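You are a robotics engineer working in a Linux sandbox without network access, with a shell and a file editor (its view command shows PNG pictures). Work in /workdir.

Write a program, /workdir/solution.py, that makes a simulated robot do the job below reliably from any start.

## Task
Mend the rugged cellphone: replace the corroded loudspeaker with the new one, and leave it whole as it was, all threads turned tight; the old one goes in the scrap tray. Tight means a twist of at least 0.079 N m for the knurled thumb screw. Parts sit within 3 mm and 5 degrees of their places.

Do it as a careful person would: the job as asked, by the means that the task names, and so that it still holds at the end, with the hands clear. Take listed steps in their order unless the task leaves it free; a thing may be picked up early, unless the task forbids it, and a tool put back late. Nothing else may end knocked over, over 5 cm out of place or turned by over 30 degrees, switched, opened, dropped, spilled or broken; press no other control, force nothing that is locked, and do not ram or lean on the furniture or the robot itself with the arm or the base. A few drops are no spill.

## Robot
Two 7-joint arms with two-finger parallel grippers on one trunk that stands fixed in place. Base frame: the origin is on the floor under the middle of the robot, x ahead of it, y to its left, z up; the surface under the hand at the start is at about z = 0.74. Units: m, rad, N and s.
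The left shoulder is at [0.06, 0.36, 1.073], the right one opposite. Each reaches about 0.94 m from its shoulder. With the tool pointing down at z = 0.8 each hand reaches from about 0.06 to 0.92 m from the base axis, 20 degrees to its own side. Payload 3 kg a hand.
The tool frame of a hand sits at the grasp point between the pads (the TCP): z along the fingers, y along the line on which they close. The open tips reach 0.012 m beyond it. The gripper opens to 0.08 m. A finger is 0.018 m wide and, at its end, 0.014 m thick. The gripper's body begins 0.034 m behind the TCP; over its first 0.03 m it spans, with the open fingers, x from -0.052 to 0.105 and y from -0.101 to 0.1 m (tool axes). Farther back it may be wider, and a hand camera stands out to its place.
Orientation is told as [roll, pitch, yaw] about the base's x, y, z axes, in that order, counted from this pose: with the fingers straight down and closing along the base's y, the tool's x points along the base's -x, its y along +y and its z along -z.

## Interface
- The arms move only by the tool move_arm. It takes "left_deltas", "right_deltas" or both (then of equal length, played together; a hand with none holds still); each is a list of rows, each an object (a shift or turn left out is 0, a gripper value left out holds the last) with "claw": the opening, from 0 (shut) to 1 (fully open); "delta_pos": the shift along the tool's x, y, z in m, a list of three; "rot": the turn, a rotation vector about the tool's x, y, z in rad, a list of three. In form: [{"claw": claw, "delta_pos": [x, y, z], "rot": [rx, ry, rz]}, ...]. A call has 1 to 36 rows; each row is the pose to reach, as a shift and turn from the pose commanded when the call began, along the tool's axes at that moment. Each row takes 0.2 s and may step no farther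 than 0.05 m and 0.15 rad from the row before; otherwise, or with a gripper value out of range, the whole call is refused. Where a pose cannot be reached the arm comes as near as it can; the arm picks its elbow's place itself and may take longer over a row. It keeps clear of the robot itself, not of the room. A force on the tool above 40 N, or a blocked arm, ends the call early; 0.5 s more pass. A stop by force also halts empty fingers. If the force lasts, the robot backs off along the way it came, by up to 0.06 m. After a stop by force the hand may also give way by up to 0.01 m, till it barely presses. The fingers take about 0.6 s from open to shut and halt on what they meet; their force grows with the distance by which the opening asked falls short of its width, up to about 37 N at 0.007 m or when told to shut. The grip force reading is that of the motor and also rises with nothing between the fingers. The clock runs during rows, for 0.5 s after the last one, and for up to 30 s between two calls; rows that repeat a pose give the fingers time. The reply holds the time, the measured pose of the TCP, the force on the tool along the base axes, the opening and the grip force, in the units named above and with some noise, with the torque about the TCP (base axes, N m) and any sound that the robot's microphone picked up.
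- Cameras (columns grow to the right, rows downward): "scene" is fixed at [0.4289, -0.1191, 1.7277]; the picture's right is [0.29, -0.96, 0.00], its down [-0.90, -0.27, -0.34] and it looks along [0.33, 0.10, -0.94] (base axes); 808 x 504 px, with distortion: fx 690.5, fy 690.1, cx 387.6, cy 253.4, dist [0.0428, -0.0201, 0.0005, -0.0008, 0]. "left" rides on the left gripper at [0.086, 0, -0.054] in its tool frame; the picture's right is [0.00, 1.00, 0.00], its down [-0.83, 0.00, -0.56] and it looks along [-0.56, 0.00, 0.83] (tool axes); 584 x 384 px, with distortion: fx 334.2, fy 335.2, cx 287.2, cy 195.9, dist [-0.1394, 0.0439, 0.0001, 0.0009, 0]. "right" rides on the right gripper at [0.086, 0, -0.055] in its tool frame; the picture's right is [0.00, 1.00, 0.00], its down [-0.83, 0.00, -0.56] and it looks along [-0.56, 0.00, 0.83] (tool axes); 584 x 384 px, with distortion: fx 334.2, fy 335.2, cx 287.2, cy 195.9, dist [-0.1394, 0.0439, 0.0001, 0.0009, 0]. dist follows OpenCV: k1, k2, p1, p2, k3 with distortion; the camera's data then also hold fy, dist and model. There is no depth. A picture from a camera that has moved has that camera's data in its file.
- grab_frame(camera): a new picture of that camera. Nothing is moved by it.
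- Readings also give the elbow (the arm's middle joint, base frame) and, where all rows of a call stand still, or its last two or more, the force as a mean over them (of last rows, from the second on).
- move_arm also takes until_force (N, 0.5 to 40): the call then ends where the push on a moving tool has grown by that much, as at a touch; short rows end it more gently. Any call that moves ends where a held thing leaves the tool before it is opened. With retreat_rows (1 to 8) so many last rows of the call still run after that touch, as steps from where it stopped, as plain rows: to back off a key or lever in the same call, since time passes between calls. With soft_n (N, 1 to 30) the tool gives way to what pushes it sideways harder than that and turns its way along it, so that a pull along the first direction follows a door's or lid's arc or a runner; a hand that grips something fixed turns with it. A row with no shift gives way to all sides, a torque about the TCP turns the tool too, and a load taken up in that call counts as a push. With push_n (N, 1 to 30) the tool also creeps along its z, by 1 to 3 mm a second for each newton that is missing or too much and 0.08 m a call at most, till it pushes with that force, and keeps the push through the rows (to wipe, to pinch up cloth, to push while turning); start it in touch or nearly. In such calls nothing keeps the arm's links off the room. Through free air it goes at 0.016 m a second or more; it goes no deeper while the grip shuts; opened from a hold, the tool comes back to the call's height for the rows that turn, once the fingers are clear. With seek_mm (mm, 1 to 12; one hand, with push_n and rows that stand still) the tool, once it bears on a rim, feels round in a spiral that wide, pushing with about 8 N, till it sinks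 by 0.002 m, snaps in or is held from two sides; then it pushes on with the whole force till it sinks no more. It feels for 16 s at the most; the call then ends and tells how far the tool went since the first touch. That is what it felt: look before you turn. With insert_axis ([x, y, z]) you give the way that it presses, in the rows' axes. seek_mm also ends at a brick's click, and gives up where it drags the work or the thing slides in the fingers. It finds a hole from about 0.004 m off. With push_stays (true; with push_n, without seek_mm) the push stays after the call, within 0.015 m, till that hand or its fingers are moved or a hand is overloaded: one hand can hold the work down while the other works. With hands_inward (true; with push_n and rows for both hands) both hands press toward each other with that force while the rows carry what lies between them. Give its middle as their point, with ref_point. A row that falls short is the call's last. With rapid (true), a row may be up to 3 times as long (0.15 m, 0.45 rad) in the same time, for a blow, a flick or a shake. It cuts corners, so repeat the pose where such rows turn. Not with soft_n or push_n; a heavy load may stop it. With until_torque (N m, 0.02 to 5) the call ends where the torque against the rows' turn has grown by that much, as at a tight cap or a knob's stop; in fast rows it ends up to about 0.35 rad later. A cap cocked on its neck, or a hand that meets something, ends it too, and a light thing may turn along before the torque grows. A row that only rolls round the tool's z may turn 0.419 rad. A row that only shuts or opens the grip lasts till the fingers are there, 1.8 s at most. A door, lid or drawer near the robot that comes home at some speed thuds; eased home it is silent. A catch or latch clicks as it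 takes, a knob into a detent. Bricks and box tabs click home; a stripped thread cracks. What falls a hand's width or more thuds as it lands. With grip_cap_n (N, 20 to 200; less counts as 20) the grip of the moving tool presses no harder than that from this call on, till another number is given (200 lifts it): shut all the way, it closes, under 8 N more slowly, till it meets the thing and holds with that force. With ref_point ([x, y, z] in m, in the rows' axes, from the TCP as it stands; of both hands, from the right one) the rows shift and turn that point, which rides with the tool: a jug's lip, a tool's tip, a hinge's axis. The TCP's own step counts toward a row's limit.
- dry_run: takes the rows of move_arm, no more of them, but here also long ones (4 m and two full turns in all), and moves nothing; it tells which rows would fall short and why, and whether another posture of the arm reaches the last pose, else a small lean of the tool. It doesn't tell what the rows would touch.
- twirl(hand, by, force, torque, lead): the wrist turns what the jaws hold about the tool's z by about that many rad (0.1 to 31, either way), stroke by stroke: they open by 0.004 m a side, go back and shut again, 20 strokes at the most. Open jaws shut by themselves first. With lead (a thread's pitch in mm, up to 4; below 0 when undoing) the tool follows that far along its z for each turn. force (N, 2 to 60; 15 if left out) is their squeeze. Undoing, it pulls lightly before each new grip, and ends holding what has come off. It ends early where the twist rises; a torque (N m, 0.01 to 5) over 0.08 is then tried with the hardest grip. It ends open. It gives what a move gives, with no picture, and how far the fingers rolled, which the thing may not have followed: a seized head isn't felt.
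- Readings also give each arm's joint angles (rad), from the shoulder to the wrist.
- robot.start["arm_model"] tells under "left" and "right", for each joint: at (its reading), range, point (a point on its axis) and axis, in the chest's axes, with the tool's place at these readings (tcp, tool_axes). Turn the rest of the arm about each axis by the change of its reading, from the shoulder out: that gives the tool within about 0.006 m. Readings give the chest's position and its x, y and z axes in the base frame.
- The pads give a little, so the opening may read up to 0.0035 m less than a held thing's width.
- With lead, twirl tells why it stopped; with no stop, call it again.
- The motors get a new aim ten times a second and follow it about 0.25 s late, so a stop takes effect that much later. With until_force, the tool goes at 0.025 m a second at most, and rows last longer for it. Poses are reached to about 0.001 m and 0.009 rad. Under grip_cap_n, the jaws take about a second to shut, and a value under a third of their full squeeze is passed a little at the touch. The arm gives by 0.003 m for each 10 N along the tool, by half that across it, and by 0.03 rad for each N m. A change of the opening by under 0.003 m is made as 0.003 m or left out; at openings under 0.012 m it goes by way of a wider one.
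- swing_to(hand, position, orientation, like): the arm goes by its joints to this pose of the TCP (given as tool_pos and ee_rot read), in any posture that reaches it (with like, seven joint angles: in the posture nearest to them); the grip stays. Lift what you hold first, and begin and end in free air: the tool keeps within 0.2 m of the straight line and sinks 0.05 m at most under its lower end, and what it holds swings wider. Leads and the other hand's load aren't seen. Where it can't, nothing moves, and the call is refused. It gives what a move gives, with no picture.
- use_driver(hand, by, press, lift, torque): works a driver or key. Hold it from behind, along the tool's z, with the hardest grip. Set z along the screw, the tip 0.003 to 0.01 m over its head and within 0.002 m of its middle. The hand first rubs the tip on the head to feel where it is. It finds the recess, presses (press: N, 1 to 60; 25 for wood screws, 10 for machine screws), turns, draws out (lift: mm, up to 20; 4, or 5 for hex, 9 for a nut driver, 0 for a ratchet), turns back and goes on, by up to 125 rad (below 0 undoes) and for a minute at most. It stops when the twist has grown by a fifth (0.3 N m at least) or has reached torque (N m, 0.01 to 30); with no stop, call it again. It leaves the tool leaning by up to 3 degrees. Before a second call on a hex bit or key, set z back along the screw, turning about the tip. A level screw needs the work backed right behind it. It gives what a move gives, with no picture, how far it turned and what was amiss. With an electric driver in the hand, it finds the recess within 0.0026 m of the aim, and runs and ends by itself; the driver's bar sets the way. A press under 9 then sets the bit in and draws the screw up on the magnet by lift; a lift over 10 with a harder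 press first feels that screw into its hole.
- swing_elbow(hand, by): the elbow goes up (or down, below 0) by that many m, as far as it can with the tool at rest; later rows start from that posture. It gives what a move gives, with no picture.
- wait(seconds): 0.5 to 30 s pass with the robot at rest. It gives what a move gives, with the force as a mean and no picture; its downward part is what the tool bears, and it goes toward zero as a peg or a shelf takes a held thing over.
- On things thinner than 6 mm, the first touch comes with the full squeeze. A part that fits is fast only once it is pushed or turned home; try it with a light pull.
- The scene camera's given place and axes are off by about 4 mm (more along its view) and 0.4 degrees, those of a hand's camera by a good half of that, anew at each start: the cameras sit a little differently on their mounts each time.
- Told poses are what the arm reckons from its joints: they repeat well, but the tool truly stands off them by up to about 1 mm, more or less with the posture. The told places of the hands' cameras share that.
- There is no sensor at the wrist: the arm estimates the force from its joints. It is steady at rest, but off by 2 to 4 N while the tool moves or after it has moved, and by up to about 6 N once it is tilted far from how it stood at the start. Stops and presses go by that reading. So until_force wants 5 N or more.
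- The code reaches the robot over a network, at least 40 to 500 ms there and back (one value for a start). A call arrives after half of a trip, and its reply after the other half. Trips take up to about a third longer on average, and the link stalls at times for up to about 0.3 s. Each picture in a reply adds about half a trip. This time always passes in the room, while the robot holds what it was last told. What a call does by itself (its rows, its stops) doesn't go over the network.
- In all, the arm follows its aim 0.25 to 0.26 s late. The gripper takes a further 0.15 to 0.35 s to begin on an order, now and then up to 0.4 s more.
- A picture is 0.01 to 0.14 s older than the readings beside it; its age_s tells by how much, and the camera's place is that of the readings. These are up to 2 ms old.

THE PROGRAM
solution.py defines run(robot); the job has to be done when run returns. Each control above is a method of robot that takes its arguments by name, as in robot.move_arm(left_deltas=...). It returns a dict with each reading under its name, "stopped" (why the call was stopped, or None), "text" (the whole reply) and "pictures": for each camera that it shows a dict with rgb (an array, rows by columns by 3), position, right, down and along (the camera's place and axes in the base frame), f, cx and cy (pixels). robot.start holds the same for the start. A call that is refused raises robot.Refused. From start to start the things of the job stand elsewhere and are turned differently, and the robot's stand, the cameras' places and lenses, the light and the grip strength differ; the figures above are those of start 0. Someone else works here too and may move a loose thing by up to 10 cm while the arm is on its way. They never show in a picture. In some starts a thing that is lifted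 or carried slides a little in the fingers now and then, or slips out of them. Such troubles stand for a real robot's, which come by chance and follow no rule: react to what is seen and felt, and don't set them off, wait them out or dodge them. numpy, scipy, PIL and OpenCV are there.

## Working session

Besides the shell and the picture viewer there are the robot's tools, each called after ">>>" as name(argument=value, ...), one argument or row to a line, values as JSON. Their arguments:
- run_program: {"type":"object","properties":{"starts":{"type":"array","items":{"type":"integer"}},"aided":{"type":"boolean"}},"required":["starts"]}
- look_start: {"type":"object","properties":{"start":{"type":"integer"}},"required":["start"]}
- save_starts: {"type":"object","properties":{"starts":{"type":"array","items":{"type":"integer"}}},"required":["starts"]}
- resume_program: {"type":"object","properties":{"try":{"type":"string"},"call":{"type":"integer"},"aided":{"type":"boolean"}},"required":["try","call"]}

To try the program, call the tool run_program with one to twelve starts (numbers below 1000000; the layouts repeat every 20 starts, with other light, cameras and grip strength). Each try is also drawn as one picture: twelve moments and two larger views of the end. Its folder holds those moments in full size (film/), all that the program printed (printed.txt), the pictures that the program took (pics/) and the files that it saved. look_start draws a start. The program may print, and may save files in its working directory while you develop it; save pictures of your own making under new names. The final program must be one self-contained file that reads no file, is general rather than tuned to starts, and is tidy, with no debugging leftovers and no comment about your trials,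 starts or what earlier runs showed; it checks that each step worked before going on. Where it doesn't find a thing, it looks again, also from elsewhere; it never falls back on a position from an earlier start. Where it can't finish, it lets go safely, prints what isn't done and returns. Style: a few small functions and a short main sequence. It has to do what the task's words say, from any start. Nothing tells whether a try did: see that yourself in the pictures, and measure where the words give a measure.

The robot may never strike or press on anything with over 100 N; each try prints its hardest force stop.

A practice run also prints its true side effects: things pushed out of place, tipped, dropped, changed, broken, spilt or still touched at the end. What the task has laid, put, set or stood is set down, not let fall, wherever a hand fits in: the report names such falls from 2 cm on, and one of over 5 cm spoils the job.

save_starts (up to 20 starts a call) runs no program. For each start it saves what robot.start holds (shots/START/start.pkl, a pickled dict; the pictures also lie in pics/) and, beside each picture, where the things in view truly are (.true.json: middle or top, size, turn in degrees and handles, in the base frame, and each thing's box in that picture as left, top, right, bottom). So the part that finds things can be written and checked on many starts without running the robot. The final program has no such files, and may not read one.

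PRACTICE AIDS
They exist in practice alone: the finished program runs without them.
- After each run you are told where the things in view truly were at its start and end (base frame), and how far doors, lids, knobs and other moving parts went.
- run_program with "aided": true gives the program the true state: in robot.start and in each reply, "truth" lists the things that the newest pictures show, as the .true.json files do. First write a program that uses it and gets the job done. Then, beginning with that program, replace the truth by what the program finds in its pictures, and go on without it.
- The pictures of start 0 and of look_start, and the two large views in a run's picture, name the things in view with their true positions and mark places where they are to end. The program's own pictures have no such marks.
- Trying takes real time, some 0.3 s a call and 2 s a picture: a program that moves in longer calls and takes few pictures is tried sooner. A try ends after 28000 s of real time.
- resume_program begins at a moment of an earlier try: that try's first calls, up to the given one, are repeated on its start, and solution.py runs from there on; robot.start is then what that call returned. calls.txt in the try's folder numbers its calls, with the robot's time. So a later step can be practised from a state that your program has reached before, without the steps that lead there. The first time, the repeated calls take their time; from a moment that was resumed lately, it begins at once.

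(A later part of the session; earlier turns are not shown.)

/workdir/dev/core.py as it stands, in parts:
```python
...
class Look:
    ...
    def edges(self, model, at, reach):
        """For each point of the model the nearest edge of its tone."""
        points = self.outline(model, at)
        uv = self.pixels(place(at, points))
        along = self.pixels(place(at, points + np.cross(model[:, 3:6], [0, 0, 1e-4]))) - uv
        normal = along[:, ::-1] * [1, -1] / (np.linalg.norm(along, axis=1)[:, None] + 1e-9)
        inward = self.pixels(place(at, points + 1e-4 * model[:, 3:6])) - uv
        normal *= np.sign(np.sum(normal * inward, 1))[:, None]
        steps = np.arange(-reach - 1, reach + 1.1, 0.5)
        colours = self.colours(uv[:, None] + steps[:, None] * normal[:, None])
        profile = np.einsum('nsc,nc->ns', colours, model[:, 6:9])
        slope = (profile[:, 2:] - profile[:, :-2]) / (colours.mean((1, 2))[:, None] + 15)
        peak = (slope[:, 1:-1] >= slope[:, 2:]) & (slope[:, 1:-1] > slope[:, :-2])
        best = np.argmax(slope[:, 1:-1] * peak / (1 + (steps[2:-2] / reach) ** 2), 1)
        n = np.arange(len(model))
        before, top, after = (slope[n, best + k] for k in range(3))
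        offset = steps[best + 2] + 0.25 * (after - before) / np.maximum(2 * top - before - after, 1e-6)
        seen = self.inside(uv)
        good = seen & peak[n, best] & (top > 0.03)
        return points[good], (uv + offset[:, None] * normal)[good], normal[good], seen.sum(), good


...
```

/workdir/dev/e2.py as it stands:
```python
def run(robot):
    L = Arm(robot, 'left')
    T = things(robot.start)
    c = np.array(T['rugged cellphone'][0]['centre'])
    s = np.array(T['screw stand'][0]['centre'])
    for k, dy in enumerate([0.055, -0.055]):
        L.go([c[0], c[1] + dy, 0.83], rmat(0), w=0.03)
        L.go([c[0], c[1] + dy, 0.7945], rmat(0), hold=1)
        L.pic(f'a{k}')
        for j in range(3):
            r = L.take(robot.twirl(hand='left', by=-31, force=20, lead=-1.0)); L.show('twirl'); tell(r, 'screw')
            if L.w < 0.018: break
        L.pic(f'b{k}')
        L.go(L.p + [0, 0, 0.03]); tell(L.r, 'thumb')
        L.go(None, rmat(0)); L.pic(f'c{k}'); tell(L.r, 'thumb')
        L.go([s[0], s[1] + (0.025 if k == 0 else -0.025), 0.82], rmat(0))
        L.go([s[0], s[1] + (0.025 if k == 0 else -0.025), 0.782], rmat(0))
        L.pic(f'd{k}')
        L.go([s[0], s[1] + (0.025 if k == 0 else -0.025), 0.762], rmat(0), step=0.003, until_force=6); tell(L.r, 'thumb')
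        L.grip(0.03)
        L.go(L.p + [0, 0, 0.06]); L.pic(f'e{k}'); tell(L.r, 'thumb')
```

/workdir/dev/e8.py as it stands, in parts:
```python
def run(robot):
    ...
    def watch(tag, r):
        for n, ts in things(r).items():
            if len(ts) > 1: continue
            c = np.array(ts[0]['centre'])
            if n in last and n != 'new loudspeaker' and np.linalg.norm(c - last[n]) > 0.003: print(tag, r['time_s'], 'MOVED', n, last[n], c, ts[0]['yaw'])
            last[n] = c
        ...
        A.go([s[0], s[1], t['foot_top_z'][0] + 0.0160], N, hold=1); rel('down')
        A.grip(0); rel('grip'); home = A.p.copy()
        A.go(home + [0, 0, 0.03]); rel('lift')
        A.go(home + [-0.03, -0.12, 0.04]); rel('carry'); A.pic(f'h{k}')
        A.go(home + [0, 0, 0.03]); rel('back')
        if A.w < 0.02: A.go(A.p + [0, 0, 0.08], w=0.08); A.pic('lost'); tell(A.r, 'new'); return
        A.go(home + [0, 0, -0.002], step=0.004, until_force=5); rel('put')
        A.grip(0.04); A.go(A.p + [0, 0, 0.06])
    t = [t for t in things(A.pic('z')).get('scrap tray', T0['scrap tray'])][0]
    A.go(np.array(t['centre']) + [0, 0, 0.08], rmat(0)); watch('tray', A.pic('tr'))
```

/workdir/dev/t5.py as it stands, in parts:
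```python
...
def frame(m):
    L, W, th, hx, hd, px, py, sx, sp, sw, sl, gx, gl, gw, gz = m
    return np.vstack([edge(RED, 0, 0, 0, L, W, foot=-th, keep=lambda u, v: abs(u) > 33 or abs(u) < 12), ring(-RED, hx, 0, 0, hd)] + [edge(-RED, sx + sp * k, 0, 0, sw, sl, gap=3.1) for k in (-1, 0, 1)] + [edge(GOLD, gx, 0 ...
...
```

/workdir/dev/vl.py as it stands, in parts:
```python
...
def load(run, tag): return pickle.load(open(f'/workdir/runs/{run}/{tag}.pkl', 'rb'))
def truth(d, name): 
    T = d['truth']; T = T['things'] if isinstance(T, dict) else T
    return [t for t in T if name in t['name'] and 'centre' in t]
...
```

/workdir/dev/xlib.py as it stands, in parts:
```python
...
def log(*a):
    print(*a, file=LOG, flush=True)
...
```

```bash
cd /workdir/dev; cat > sol.py <<'E'
"""Replace the loudspeaker of a rugged cellphone, looking with the two hand cameras.

Poses are 4x4 matrices in the base frame. A part's pose lies in the middle of its top face,
z up, x along the phone; a hand's pose is its TCP, z up along the fingers, y across the jaws.
"""
from collections import namedtuple

import cv2
import numpy as np
from scipy.optimize import least_squares
from scipy.spatial.transform import Rotation

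MM = 0.001
TABLE = 0.74
TIPS = 0.0125      # from the TCP to the ends of the fingers
CLEAR = 0.055      # above the table: over everything that lies on it, bar the leaflet
REACH = 0.79       # from the shoulder, with the fingers straight down
FLIP = np.diag([-1.0, 1.0, -1.0, 1.0])


class Stuck(Exception):
    """A step can't be finished."""


class Slipped(Exception):
    """The held part has left the fingers."""


# ---------------------------------------------------------------- geometry

def pose(x=0.0, y=0.0, z=0.0, yaw=0.0, pitch=0.0, roll=0.0):
    m = np.eye(4)
    m[:3, :3] = Rotation.from_euler('xyz', [roll, pitch, yaw]).as_matrix()
    m[:3, 3] = x, y, z
    return m


def numbers(m):
    return np.r_[m[:3, 3], Rotation.from_matrix(m[:3, :3]).as_euler('xyz')[::-1]]


def nudge(m, step):
    """The pose shifted by step[:3] and turned by step[3:], in its own axes."""
    change = np.eye(4)
    change[:3, :3] = Rotation.from_rotvec(step[3:]).as_matrix()
    change[:3, 3] = step[:3]
    return m @ change


def offset(a, b):
    """The step that nudges a to b."""
    change = np.linalg.inv(a) @ b
    return np.r_[change[:3, 3], Rotation.from_matrix(change[:3, :3]).as_rotvec()]


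def place(at, points):
    return points @ at[:3, :3].T + at[:3, 3]


def raised(m, by):
    return pose(z=by) @ m


def at_height(m, z):
    return raised(m, z - m[2, 3])


def level(m):
    return pose(*numbers(m)[:4])


def apart(a, b):
    return np.linalg.norm(a[:2, 3] - b[:2, 3])


def wrap(angle, period=2 * np.pi):
    return (angle + period / 2) % period - period / 2


# ---------------------------------------------------------------- what the parts look like

LIGHT = np.array([1.0, 0.0, 0.0])
DARK = -np.array([0.5, 0.7, 0.0])
GOLD = np.array([0.7, 0.0, -0.7])
RED = np.array([0.7, -0.7, 0.0])
GREY = np.array([0.7, -1.0, 0.4])


def spaced(count):
    count = int(round(count))
    return (np.arange(count) + 0.5) / max(count, 1) * 2 - 1


def edge(tone, long, wide, corner=0.0, x=0.0, y=0.0, z=0.0, foot=None, gap=2.0, keep=None):
    """Points round a rounded rectangle (mm), as rows of: place, inward normal, change of colour
    on going in, and height of the foot of its wall."""
    half = [long / 2 - corner, wide / 2 - corner]
    rows = []
    for side in range(4):
        c, s = np.cos(side * np.pi / 2), np.sin(side * np.pi / 2)
        out, along = half[side % 2], half[1 - side % 2]
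        local = [(out + corner, t * along, 0.0) for t in spaced(2 * along / gap)]
        local += [(out + corner * np.cos(t), along + corner * np.sin(t), t)
                  for t in (spaced(corner * np.pi / 2 / gap) + 1) * np.pi / 4]
        rows += [(x + c * u - s * v, y + s * u + c * v, t + side * np.pi / 2) for u, v, t in local]
    return np.array([[u * MM, v * MM, z * MM, -np.cos(t), -np.sin(t), 0, *tone, (z if foot is None else foot) * MM]
                     for u, v, t in rows if keep is None or keep(u, v)])


def ring(tone, size, **where):
    return edge(tone, size, size, size / 2, gap=size / 5, **where)


# height: of the top over the foot; twin: the turn after which it looks the same;
# width: between the jaws; rise: of the TCP over the top in a grip
Part = namedtuple('Part', 'name model height twin width rise', defaults=(2 * np.pi, 0.0, 0.0))

SHELL = Part('rear shell', np.vstack(
    [edge(DARK, 33.9, 39.9, 4, x=-6), ring(DARK, 10.7, x=-35), edge(GOLD, 127.2, 57.2, 9, foot=-20, gap=8)]
    + [edge(DARK, 1.65, 22, x=x, gap=5.4) for x in (21, 25, 29, 33, 37)]), 0.020, width=0.058, rise=-0.002)
BATTERY = Part('battery', np.vstack(
    [edge(LIGHT, 44.3, 35.35, x=4.2)] + [edge(GOLD, 5.8, 5.15, x=-23.7, y=y, keep=lambda u, v: u > -26)
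                                         for y in (-8, 0, 8)]), 0.008, width=0.038, rise=0.006)
FRAME = Part('inner frame', np.vstack(
    [edge(GREY, 94.6, 46.8, foot=-2, gap=2.5, keep=lambda u, v: abs(u) > 34),
     edge(GOLD, 6, 24, x=-31.5, z=4.5, foot=0, gap=1.5, keep=lambda u, v: u < -32)]
    + [edge(DARK, 1.1, 18, x=x, gap=6) for x in (34.6, 37.1)]), 0.002, width=0.047, rise=0.010)
NEW = Part('new loudspeaker', np.vstack(
    [edge(DARK, 12.6, 19.6, 3, gap=1.2), edge(LIGHT, 7.4, 12.2, 1.7, gap=1.2)]), 0.007, np.pi, 0.028, 0.009)
OLD = Part('corroded loudspeaker', edge(RED, 20, 28, 2, foot=-7, gap=1.2), 0.007, np.pi, 0.028, 0.009)
SCREW = Part('thumb screw', ring(LIGHT, 15.6), 0.010, 0.1, 0.016, 0.0035)
POSTS = Part('open phone', np.vstack(
    [ring(tone, size, x=x) for x in (-55, 55) for tone, size in ((GOLD, 9.4), (-GOLD, 3.9))]), 0.0385, np.pi)
POCKET = Part('speaker pocket', np.vstack(
    [edge(GOLD, 3.4, 5.4, y=y, gap=1) for y in (-6, 6)] + [edge(DARK, 23.2, 31.4, z=3, foot=0)]), 0.021, np.pi)
STAND = Part('screw stand', edge(DARK, 90, 36, foot=-3, gap=3), 0.003, np.pi)
TRAY = Part('scrap tray', edge(RED, 110, 85, 8, foot=-22, gap=5), 0.022, np.pi)
REST = Part('spare part rest', edge(LIGHT, 70, 70, 8, gap=4), 0.003, np.pi / 2)

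# how far a fit may move a pose (m, rad): lying flat, lying anyhow, between the jaws
FLAT = np.array([1, 1, 0.0003, 0.001, 0.001, 1])
LOOSE = np.array([1, 1, 0.005, 0.05, 0.05, 1])
HELD = np.array([0.005, 0.001, 0.002, 0.005, 0.02, 0.01])


# ---------------------------------------------------------------- seeing

class Look:
    """One picture of a hand camera."""

    def __init__(self, picture, hand, mount):
        self.lens, self.hand, self.camera = picture, hand, hand @ mount
        self.rgb = cv2.GaussianBlur(picture['rgb'].astype(np.float32), (0, 0), 0.6)

    def pixels(self, points, camera=None):
        camera = self.camera if camera is None else camera
        ahead = (points - camera[:3, 3]) @ camera[:3, :3]
        x, y = (np.clip(ahead[..., k] / np.maximum(ahead[..., 2], MM), -2, 2) for k in (0, 1))
        k1, k2, p1, p2, k3 = self.lens['dist']
        r = x * x + y * y
        grow = 1 + r * (k1 + r * (k2 + r * k3))
        u = x * grow + 2 * p1 * x * y + p2 * (r + 2 * x * x)
        v = y * grow + 2 * p2 * x * y + p1 * (r + 2 * y * y)
        return np.stack([self.lens['f'] * u + self.lens['cx'], self.lens['fy'] * v + self.lens['cy']], -1)

    def inside(self, uv):
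        return np.all((uv > 3) & (uv < np.array(self.rgb.shape[1::-1]) - 4), -1)

    def colours(self, uv, rgb=None):
        return cv2.remap(self.rgb if rgb is None else rgb, uv.astype(np.float32), None, cv2.INTER_CUBIC,
                         borderMode=cv2.BORDER_REPLICATE)

    def pixel_size(self, at):
        return np.linalg.norm(self.camera[:3, 3] - at[:3, 3]) / self.lens['f']

    def top_view(self, at, cells, cell):
        """The plane of a pose seen from above (rows along its x), and which cells are in the picture."""
        x, y = np.mgrid[-cells:cells + 1, -cells:cells + 1] * cell
        uv = self.pixels(place(at, np.dstack([x, y, 0 * x])))
        soft = cv2.GaussianBlur(self.rgb, (0, 0), 0.5 * cell / self.pixel_size(at))
        return self.colours(uv, soft), self.inside(uv)

    def outline(self, model, at):
        """The model's points as the camera sees them: a wall that faces it ends at its foot."""
        points = model[:, :3].copy()
        eye = place(np.linalg.inv(at), self.camera[:3, 3])
        facing = np.sum((eye - points) * model[:, 3:6], 1) < 0
        points[facing, 2] = model[facing, 9]
        return points

    def edges(self, model, at, reach):
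        """Pairs each point of the model with the best edge within so many pixels.
        Gives the points, their edges' pixels and normals, and how many points are in the picture."""
        points = self.outline(model, at)
        uv = self.pixels(place(at, points))
        along = self.pixels(place(at, points + np.cross(model[:, 3:6], [0, 0, 1e-4]))) - uv
        inward = self.pixels(place(at, points + 1e-4 * model[:, 3:6])) - uv
        normal = along[:, ::-1] * [1, -1] / (np.linalg.norm(along, axis=1)[:, None] + 1e-9)
        normal *= np.sign(np.sum(normal * inward, 1))[:, None]
        steps = np.arange(-reach - 1, reach + 1.1, 0.5)
        colours = self.colours(uv[:, None] + steps[:, None] * normal[:, None])
        profile = np.einsum('nsc,nc->ns', colours, model[:, 6:9])
        slope = (profile[:, 2:] - profile[:, :-2]) / (colours.mean((1, 2))[:, None] + 15)
        peak = (slope[:, 1:-1] >= slope[:, 2:]) & (slope[:, 1:-1] > slope[:, :-2])
        best = np.argmax(slope[:, 1:-1] * peak / (1 + (steps[2:-2] / reach) ** 2), 1)
        each = np.arange(len(model))
        before, top, after = (slope[each, best + k] for k in range(3))
        shift = steps[best + 2] + 0.25 * (after - before) / np.maximum(2 * top - before - after, 1e-6)
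        seen = self.inside(uv)
        good = seen & peak[each, best] & (top > 0.04)
        return points[good], (uv + shift[:, None] * normal)[good], normal[good], seen.sum()

    def misses(self, edges, at, camera=None):
        points, uv, normal, _ = edges
        return np.sum((self.pixels(place(at, points), camera) - uv) * normal, 1)

    def match(self, part, at):
        """The share of the part's edges that the picture shows where they belong."""
        edges = self.edges(part.model, at, 2)
        return np.sum(np.abs(self.misses(edges, at)) < 1) / max(edges[3], 0.6 * len(part.model))


def solve(misses, start, give, reach):
    return least_squares(lambda x: np.r_[misses(x), x / give], start, x_scale=MM,
                         loss='cauchy', f_scale=max(0.5, reach / 4), max_nfev=12).x


def fit(look, part, guess, give, reach=8):
    """Pulls the part's model onto the picture's edges; gives its pose and how well it matches."""
    step = np.zeros(6)
    for pixels in (reach, reach * 0.6, 3, 2):
        edges = look.edges(part.model, nudge(guess, step), pixels)
        step = solve(lambda x: look.misses(edges, nudge(guess, x)), step, give, pixels)
    return nudge(guess, step), look.match(part, nudge(guess, step))


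def candidates(look, part, near, spread, turn, count=3):
    """The level poses within a distance and a turn of a pose at which the picture is most like the part."""
    size = np.linalg.norm(part.model[:, :2], axis=1).max()
    cell = max(size / 22, look.pixel_size(near), spread / 200)
    border = int(size / cell * 1.3) + 2
    top, seen = look.top_view(near, int(spread / cell) + border, cell)
    top = np.log(np.maximum(cv2.GaussianBlur(top, (0, 0), 0.7), 0) + 20)
    field = np.dstack(np.gradient(top, axis=(0, 1)))
    field *= seen[..., None] / (np.linalg.norm(field, axis=2, keepdims=True) + 0.05)
    eye = place(np.linalg.inv(near), look.camera[:3, 3])
    turn = min(turn, part.twin / 2)
    yaws = turn * spaced(max(1, 2 * turn * size / cell / 1.5))
    best, best_yaw = -np.inf, 0.0
    for yaw in yaws:
        points = place(pose(yaw=yaw), look.outline(part.model, near @ pose(yaw=yaw)))
        points = eye + (points - eye) * (eye[2] / (eye[2] - points[:, 2:]))
        normals = place(pose(yaw=yaw), part.model[:, 3:6])[:, :2]
        stamp = np.zeros((2 * border + 1, 2 * border + 1, 6), np.float32)
        cells = np.clip(np.round(points[:, :2] / cell).astype(int) + border, 0, 2 * border)
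        np.add.at(stamp, tuple(cells.T), (normals[:, :, None] * part.model[:, None, 6:9]).reshape(-1, 6))
        score = cv2.matchTemplate(field.astype(np.float32), stamp, cv2.TM_CCORR)
        best_yaw = np.where(score > best, yaw, best_yaw)
        best = np.maximum(score, best)
    for _ in range(count):
        row, column = np.unravel_index(np.argmax(best), best.shape)
        middle = len(best) // 2
        yield near @ pose((row - middle) * cell, (column - middle) * cell, 0, best_yaw[row, column]), cell
        cv2.circle(best, (int(column), int(row)), max(2, border // 3), -1e9, -1)


def search(look, part, near, spread, turn=np.pi, give=FLAT, least=0.6):
    """The part's pose in a picture, or None."""
    found = [fit(look, part, at, give, 3 + 1.5 * cell / look.pixel_size(at))
             for at, cell in candidates(look, part, level(near), spread, turn)]
    at, match = max(found, key=lambda each: each[1])
    return at if match >= least else None
E
cat > t7.py <<'E'
import sol, time, glob, sys
from sol import *
from vl import load, truth
np.set_printoptions(suppress=True, linewidth=200)
def campose(p):
    m = np.eye(4); m[:3, :3] = Rotation.from_matrix(np.array([p['right'], p['down'], p['along']]).T).as_matrix(); m[:3, 3] = p['position']; return m
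NAMES = {'rear shell': 'shell', 'screw stand': 'screw stand', 'scrap tray': 'scrap tray', 'spare part rest': 'spare part rest'}
for run in sorted(glob.glob('../runs/010_*')):
    run = run.split('/')[-1]; out = []
    for tag, y, parts in (('sl', 0.2, [(SHELL, .041), (STAND, .003)]), ('sr', -0.1, [(TRAY, .022), (REST, .003)])):
        d = load(run, tag); l = Look(d['pic'], np.eye(4), campose(d['pic']))
        for part, h in parts:
            t0 = time.time()
            found = [fit(l, part, at, FLAT, 3 + 1.5 * cell / l.pixel_size(at)) for at, cell in candidates(l, part, pose(0.65, y, TABLE + h), 0.3, np.pi)]
            T = truth(d, NAMES[part.name]); at, m = max(found, key=lambda e: e[1])
            err = np.round((at[:2, 3] - T[0]['centre'][:2]) * 1000) if T else None
            out.append(f"{part.name[-5:]} {err} {round(np.degrees(wrap(numbers(at)[3] - np.radians(T[0]['yaw']), part.twin))) if T else ''} {[round(float(f[1]), 2) for f in found]} {time.time() - t0:.1f}s")
    print(run[4:], ' | '.join(out))
E
python3 t7.py
```

```text
start0 shell [-1. -3.] 0 [0.98, 0.41, 0.28] 1.1s | stand [-1. -1.] 0 [1.0, 0.73, 0.45] 0.8s |  tray [-2. -2.] 0 [0.69, 0.1, 0.24] 0.6s |  rest [-1. -2.] 0 [1.0, 0.66, 0.49] 0.4s
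start1 shell [-2. -2.] 0 [0.95, 0.37, 0.39] 1.1s | stand [-1. -1.] 0 [1.0, 0.46, 0.44] 0.8s |  tray [4. 3.] 0 [0.94, 0.22, 0.18] 0.6s |  rest [-3. -2.] 0 [1.0, 0.71, 0.51] 0.5s
start10 shell [-2. -5.] 0 [0.99, 0.47, 0.37] 1.1s | stand [-5. -6.] 0 [1.0, 0.74, 0.63] 0.9s |  tray [2. 1.] 0 [0.85, 0.22, 0.15] 0.6s |  rest None  [1.0, 0.5, 0.49] 0.5s
start12 shell [2. 0.] 0 [0.99, 0.28, 0.27] 1.1s | stand [0. 0.] 0 [1.0, 0.71, 0.51] 0.8s |  tray [4. 1.] 0 [0.71, 0.17, 0.17] 0.6s |  rest [1. 2.] 1 [1.0, 0.59, 0.49] 0.4s
start13 shell [1. 2.] 0 [0.99, 0.4, 0.33] 1.0s | stand [-0.  2.] 0 [1.0, 0.79, 0.76] 0.7s |  tray [-6.  3.] 0 [1.0, 0.44, 1.0] 0.5s |  rest [-5.  1.] 0 [1.0, 0.43, 0.51] 0.4s
start14 shell [ 1. -2.] 0 [0.99, 0.39, 0.34] 0.9s | stand [ 1. -3.] 0 [1.0, 0.62, 0.8] 0.7s |  tray [4. 3.] 0 [0.99, 0.49, 0.44] 0.5s |  rest None  [1.0, 0.41, 0.49] 0.4s
start3 shell [-2.  1.] 0 [0.97, 0.35, 0.34] 0.9s | stand [1. 2.] 0 [1.0, 0.61, 0.6] 0.7s |  tray [1. 5.] 0 [0.79, 0.22, 0.17] 0.5s |  rest [-1. -2.] 0 [1.0, 0.52, 0.71] 0.4s
start5 shell [-2.  1.] 0 [0.99, 0.42, 0.29] 0.9s | stand [-1.  1.] 0 [1.0, 0.74, 0.43] 0.7s |  tray [-2. -4.] 0 [0.76, 0.27, 0.23] 0.5s |  rest [-1. -2.] 0 [1.0, 0.53, 0.53] 0.4s
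start6 shell [-1.  1.] 0 [0.98, 0.23, 0.41] 0.9s | stand [4. 2.] 0 [1.0, 0.54, 0.37] 0.7s |  tray [4. 6.] 0 [0.74, 0.22, 0.19] 0.5s |  rest [1. 2.] 0 [1.0, 0.41, 0.5] 0.4s
start7 shell [-2. -2.] 0 [0.98, 0.34, 0.24] 0.9s | stand [ 2. -0.] 0 [1.0, 0.5, 0.38] 0.7s |  tray [ 2. -2.] 0 [1.0, 0.46, 0.33] 0.5s |  rest [ 0. -6.] 0 [1.0, 0.66, 0.49] 0.4s
start8 shell [-1.  2.] 0 [0.99, 0.31, 0.25] 0.9s | stand [3. 2.] 0 [1.0, 0.57, 0.8] 0.7s |  tray [-1. -1.] 0 [0.72, 0.23, 0.5] 0.5s |  rest [0. 0.] 0 [1.0, 0.47, 0.51] 0.4s
start9 shell [-3. -0.] 0 [0.99, 0.41, 0.36] 0.9s | stand [ 1. -0.] 0 [1.0, 0.65, 0.67] 0.7s |  tray [ 4. -0.] 0 [0.86, 0.22, 0.15] 0.5s |  rest [ 1. -3.] -1 [1.0, 0.62, 0.5] 0.4s
```

```bash
cd /workdir; ls; ls dev runs; cat dev/sol.py
```

```text
dev
pics
runs
shots
solution.py
start0
dev:
a.png
b.png
core.py
e1.py
e10.py
e11.py
e12.py
e2.py
e3.py
e4.py
e5.py
e6.py
e7.py
e8.py
e9.py
mont.py
s4.py
sc0.png
sc1.png
sc2.png
sc3.png
sol.py
t1.py
t2.py
t3.py
t4.py
t5.py
t6.py
t7.py
vl.py
xlib.py

runs:
002_start2
003_start4
004_start4
005_start4
006_start4
007_start4
008_start4
009_start4
010_start0
010_start1
010_start10
010_start12
010_start13
010_start14
010_start3
010_start5
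010_start6
010_start7
010_start8
010_start9
011_start14
011_start2
011_start4
011_start6
012_start4
013_start2
013_start4
014_start14
014_start2
014_start4
"""Replace the loudspeaker of a rugged cellphone, looking with the two hand cameras.

Poses are 4x4 matrices in the base frame. A part's pose lies in the middle of its top face,
z up, x along the phone; a hand's pose is its TCP, z up along the fingers, y across the jaws.
"""
from collections import namedtuple

import cv2
import numpy as np
from scipy.optimize import least_squares
from scipy.spatial.transform import Rotation

MM = 0.001
TABLE = 0.74
TIPS = 0.0125      # from the TCP to the ends of the fingers
CLEAR = 0.055      # above the table: over everything that lies on it, bar the leaflet
REACH = 0.79       # from the shoulder, with the fingers straight down
FLIP = np.diag([-1.0, 1.0, -1.0, 1.0])


class Stuck(Exception):
    """A step can't be finished."""


class Slipped(Exception):
    """The held part has left the fingers."""


# ---------------------------------------------------------------- geometry

def pose(x=0.0, y=0.0, z=0.0, yaw=0.0, pitch=0.0, roll=0.0):
    m = np.eye(4)
    m[:3, :3] = Rotation.from_euler('xyz', [roll, pitch, yaw]).as_matrix()
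    m[:3, 3] = x, y, z
    return m


def numbers(m):
    return np.r_[m[:3, 3], Rotation.from_matrix(m[:3, :3]).as_euler('xyz')[::-1]]


def nudge(m, step):
    """The pose shifted by step[:3] and turned by step[3:], in its own axes."""
    change = np.eye(4)
    change[:3, :3] = Rotation.from_rotvec(step[3:]).as_matrix()
    change[:3, 3] = step[:3]
    return m @ change


def offset(a, b):
    """The step that nudges a to b."""
    change = np.linalg.inv(a) @ b
    return np.r_[change[:3, 3], Rotation.from_matrix(change[:3, :3]).as_rotvec()]


def place(at, points):
    return points @ at[:3, :3].T + at[:3, 3]


def raised(m, by):
    return pose(z=by) @ m


def at_height(m, z):
    return raised(m, z - m[2, 3])


def level(m):
    return pose(*numbers(m)[:4])


def apart(a, b):
    return np.linalg.norm(a[:2, 3] - b[:2, 3])


def wrap(angle, period=2 * np.pi):
    return (angle + period / 2) % period - period / 2


# ---------------------------------------------------------------- what the parts look like

LIGHT = np.array([1.0, 0.0, 0.0])
DARK = -np.array([0.5, 0.7, 0.0])
GOLD = np.array([0.7, 0.0, -0.7])
RED = np.array([0.7, -0.7, 0.0])
GREY = np.array([0.7, -1.0, 0.4])


def spaced(count):
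    count = int(round(count))
    return (np.arange(count) + 0.5) / max(count, 1) * 2 - 1


def edge(tone, long, wide, corner=0.0, x=0.0, y=0.0, z=0.0, foot=None, gap=2.0, keep=None):
    """Points round a rounded rectangle (mm), as rows of: place, inward normal, change of colour
    on going in, and height of the foot of its wall."""
    half = [long / 2 - corner, wide / 2 - corner]
    rows = []
    for side in range(4):
        c, s = np.cos(side * np.pi / 2), np.sin(side * np.pi / 2)
        out, along = half[side % 2], half[1 - side % 2]
        local = [(out + corner, t * along, 0.0) for t in spaced(2 * along / gap)]
        local += [(out + corner * np.cos(t), along + corner * np.sin(t), t)
                  for t in (spaced(corner * np.pi / 2 / gap) + 1) * np.pi / 4]
        rows += [(x + c * u - s * v, y + s * u + c * v, t + side * np.pi / 2) for u, v, t in local]
    return np.array([[u * MM, v * MM, z * MM, -np.cos(t), -np.sin(t), 0, *tone, (z if foot is None else foot) * MM]
                     for u, v, t in rows if keep is None or keep(u, v)])


def ring(tone, size, **where):
    return edge(tone, size, size, size / 2, gap=size / 5, **where)


# height: of the top over the foot; twin: the turn after which it looks the same;
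# width: between the jaws; rise: of the TCP over the top in a grip
Part = namedtuple('Part', 'name model height twin width rise', defaults=(2 * np.pi, 0.0, 0.0))

SHELL = Part('rear shell', np.vstack(
    [edge(DARK, 33.9, 39.9, 4, x=-6), ring(DARK, 10.7, x=-35), edge(GOLD, 127.2, 57.2, 9, foot=-20, gap=8)]
    + [edge(DARK, 1.65, 22, x=x, gap=5.4) for x in (21, 25, 29, 33, 37)]), 0.020, width=0.058, rise=-0.002)
BATTERY = Part('battery', np.vstack(
    [edge(LIGHT, 44.3, 35.35, x=4.2)] + [edge(GOLD, 5.8, 5.15, x=-23.7, y=y, keep=lambda u, v: u > -26)
                                         for y in (-8, 0, 8)]), 0.008, width=0.038, rise=0.006)
FRAME = Part('inner frame', np.vstack(
    [edge(GREY, 94.6, 46.8, foot=-2, gap=2.5, keep=lambda u, v: abs(u) > 34),
     edge(GOLD, 6, 24, x=-31.5, z=4.5, foot=0, gap=1.5, keep=lambda u, v: u < -32)]
    + [edge(DARK, 1.1, 18, x=x, gap=6) for x in (34.6, 37.1)]), 0.002, width=0.047, rise=0.010)
NEW = Part('new loudspeaker', np.vstack(
    [edge(DARK, 12.6, 19.6, 3, gap=1.2), edge(LIGHT, 7.4, 12.2, 1.7, gap=1.2)]), 0.007, np.pi, 0.028, 0.009)
OLD = Part('corroded loudspeaker', edge(RED, 20, 28, 2, foot=-7, gap=1.2), 0.007, np.pi, 0.028, 0.009)
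SCREW = Part('thumb screw', ring(LIGHT, 15.6), 0.010, 0.1, 0.016, 0.0035)
POSTS = Part('open phone', np.vstack(
    [ring(tone, size, x=x) for x in (-55, 55) for tone, size in ((GOLD, 9.4), (-GOLD, 3.9))]), 0.0385, np.pi)
POCKET = Part('speaker pocket', np.vstack(
    [edge(GOLD, 3.4, 5.4, y=y, gap=1) for y in (-6, 6)] + [edge(DARK, 23.2, 31.4, z=3, foot=0)]), 0.021, np.pi)
STAND = Part('screw stand', edge(DARK, 90, 36, foot=-3, gap=3), 0.003, np.pi)
TRAY = Part('scrap tray', edge(RED, 110, 85, 8, foot=-22, gap=5), 0.022, np.pi)
REST = Part('spare part rest', edge(LIGHT, 70, 70, 8, gap=4), 0.003, np.pi / 2)

# how far a fit may move a pose (m, rad): lying flat, lying anyhow, between the jaws
FLAT = np.array([1, 1, 0.0003, 0.001, 0.001, 1])
LOOSE = np.array([1, 1, 0.005, 0.05, 0.05, 1])
HELD = np.array([0.005, 0.001, 0.002, 0.005, 0.02, 0.01])


# ---------------------------------------------------------------- seeing

class Look:
    """One picture of a hand camera."""

    def __init__(self, picture, hand, mount):
        self.lens, self.hand, self.camera = picture, hand, hand @ mount
        self.rgb = cv2.GaussianBlur(picture['rgb'].astype(np.float32), (0, 0), 0.6)

    def pixels(self, points, camera=None):
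        camera = self.camera if camera is None else camera
        ahead = (points - camera[:3, 3]) @ camera[:3, :3]
        x, y = (np.clip(ahead[..., k] / np.maximum(ahead[..., 2], MM), -2, 2) for k in (0, 1))
        k1, k2, p1, p2, k3 = self.lens['dist']
        r = x * x + y * y
        grow = 1 + r * (k1 + r * (k2 + r * k3))
        u = x * grow + 2 * p1 * x * y + p2 * (r + 2 * x * x)
        v = y * grow + 2 * p2 * x * y + p1 * (r + 2 * y * y)
        return np.stack([self.lens['f'] * u + self.lens['cx'], self.lens['fy'] * v + self.lens['cy']], -1)

    def inside(self, uv):
        return np.all((uv > 3) & (uv < np.array(self.rgb.shape[1::-1]) - 4), -1)

    def colours(self, uv, rgb=None):
        return cv2.remap(self.rgb if rgb is None else rgb, uv.astype(np.float32), None, cv2.INTER_CUBIC,
                         borderMode=cv2.BORDER_REPLICATE)

    def pixel_size(self, at):
        return np.linalg.norm(self.camera[:3, 3] - at[:3, 3]) / self.lens['f']

    def top_view(self, at, cells, cell):
        """The plane of a pose seen from above (rows along its x), and which cells are in the picture."""
        x, y = np.mgrid[-cells:cells + 1, -cells:cells + 1] * cell
        uv = self.pixels(place(at, np.dstack([x, y, 0 * x])))
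        soft = cv2.GaussianBlur(self.rgb, (0, 0), 0.5 * cell / self.pixel_size(at))
        return self.colours(uv, soft), self.inside(uv)

    def outline(self, model, at):
        """The model's points as the camera sees them: a wall that faces it ends at its foot."""
        points = model[:, :3].copy()
        eye = place(np.linalg.inv(at), self.camera[:3, 3])
        facing = np.sum((eye - points) * model[:, 3:6], 1) < 0
        points[facing, 2] = model[facing, 9]
        return points

    def edges(self, model, at, reach):
        """Pairs each point of the model with the best edge within so many pixels.
        Gives the points, their edges' pixels and normals, and how many points are in the picture."""
        points = self.outline(model, at)
        uv = self.pixels(place(at, points))
        along = self.pixels(place(at, points + np.cross(model[:, 3:6], [0, 0, 1e-4]))) - uv
        inward = self.pixels(place(at, points + 1e-4 * model[:, 3:6])) - uv
        normal = along[:, ::-1] * [1, -1] / (np.linalg.norm(along, axis=1)[:, None] + 1e-9)
        normal *= np.sign(np.sum(normal * inward, 1))[:, None]
        steps = np.arange(-reach - 1, reach + 1.1, 0.5)
        colours = self.colours(uv[:, None] + steps[:, None] * normal[:, None])
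        profile = np.einsum('nsc,nc->ns', colours, model[:, 6:9])
        slope = (profile[:, 2:] - profile[:, :-2]) / (colours.mean((1, 2))[:, None] + 15)
        peak = (slope[:, 1:-1] >= slope[:, 2:]) & (slope[:, 1:-1] > slope[:, :-2])
        best = np.argmax(slope[:, 1:-1] * peak / (1 + (steps[2:-2] / reach) ** 2), 1)
        each = np.arange(len(model))
        before, top, after = (slope[each, best + k] for k in range(3))
        shift = steps[best + 2] + 0.25 * (after - before) / np.maximum(2 * top - before - after, 1e-6)
        seen = self.inside(uv)
        good = seen & peak[each, best] & (top > 0.04)
        return points[good], (uv + shift[:, None] * normal)[good], normal[good], seen.sum()

    def misses(self, edges, at, camera=None):
        points, uv, normal, _ = edges
        return np.sum((self.pixels(place(at, points), camera) - uv) * normal, 1)

    def match(self, part, at):
        """The share of the part's edges that the picture shows where they belong."""
        edges = self.edges(part.model, at, 2)
        return np.sum(np.abs(self.misses(edges, at)) < 1) / max(edges[3], 0.6 * len(part.model))


def solve(misses, start, give, reach):
    return least_squares(lambda x: np.r_[misses(x), x / give], start, x_scale=MM,
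                         loss='cauchy', f_scale=max(0.5, reach / 4), max_nfev=12).x


def fit(look, part, guess, give, reach=8):
    """Pulls the part's model onto the picture's edges; gives its pose and how well it matches."""
    step = np.zeros(6)
    for pixels in (reach, reach * 0.6, 3, 2):
        edges = look.edges(part.model, nudge(guess, step), pixels)
        step = solve(lambda x: look.misses(edges, nudge(guess, x)), step, give, pixels)
    return nudge(guess, step), look.match(part, nudge(guess, step))


def candidates(look, part, near, spread, turn, count=3):
    """The level poses within a distance and a turn of a pose at which the picture is most like the part."""
    size = np.linalg.norm(part.model[:, :2], axis=1).max()
    cell = max(size / 22, look.pixel_size(near), spread / 200)
    border = int(size / cell * 1.3) + 2
    top, seen = look.top_view(near, int(spread / cell) + border, cell)
    top = np.log(np.maximum(cv2.GaussianBlur(top, (0, 0), 0.7), 0) + 20)
    field = np.dstack(np.gradient(top, axis=(0, 1)))
    field *= seen[..., None] / (np.linalg.norm(field, axis=2, keepdims=True) + 0.05)
    eye = place(np.linalg.inv(near), look.camera[:3, 3])
    turn = min(turn, part.twin / 2)
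    yaws = turn * spaced(max(1, 2 * turn * size / cell / 1.5))
    best, best_yaw = -np.inf, 0.0
    for yaw in yaws:
        points = place(pose(yaw=yaw), look.outline(part.model, near @ pose(yaw=yaw)))
        points = eye + (points - eye) * (eye[2] / (eye[2] - points[:, 2:]))
        normals = place(pose(yaw=yaw), part.model[:, 3:6])[:, :2]
        stamp = np.zeros((2 * border + 1, 2 * border + 1, 6), np.float32)
        cells = np.clip(np.round(points[:, :2] / cell).astype(int) + border, 0, 2 * border)
        np.add.at(stamp, tuple(cells.T), (normals[:, :, None] * part.model[:, None, 6:9]).reshape(-1, 6))
        score = cv2.matchTemplate(field.astype(np.float32), stamp, cv2.TM_CCORR)
        best_yaw = np.where(score > best, yaw, best_yaw)
        best = np.maximum(score, best)
    for _ in range(count):
        row, column = np.unravel_index(np.argmax(best), best.shape)
        middle = len(best) // 2
        yield near @ pose((row - middle) * cell, (column - middle) * cell, 0, best_yaw[row, column]), cell
        cv2.circle(best, (int(column), int(row)), max(2, border // 3), -1e9, -1)


def search(look, part, near, spread, turn=np.pi, give=FLAT, least=0.6):
    """The part's pose in a picture, or None."""
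    found = [fit(look, part, at, give, 3 + 1.5 * cell / look.pixel_size(at))
             for at, cell in candidates(look, part, level(near), spread, turn)]
    at, match = max(found, key=lambda each: each[1])
    return at if match >= least else None
```

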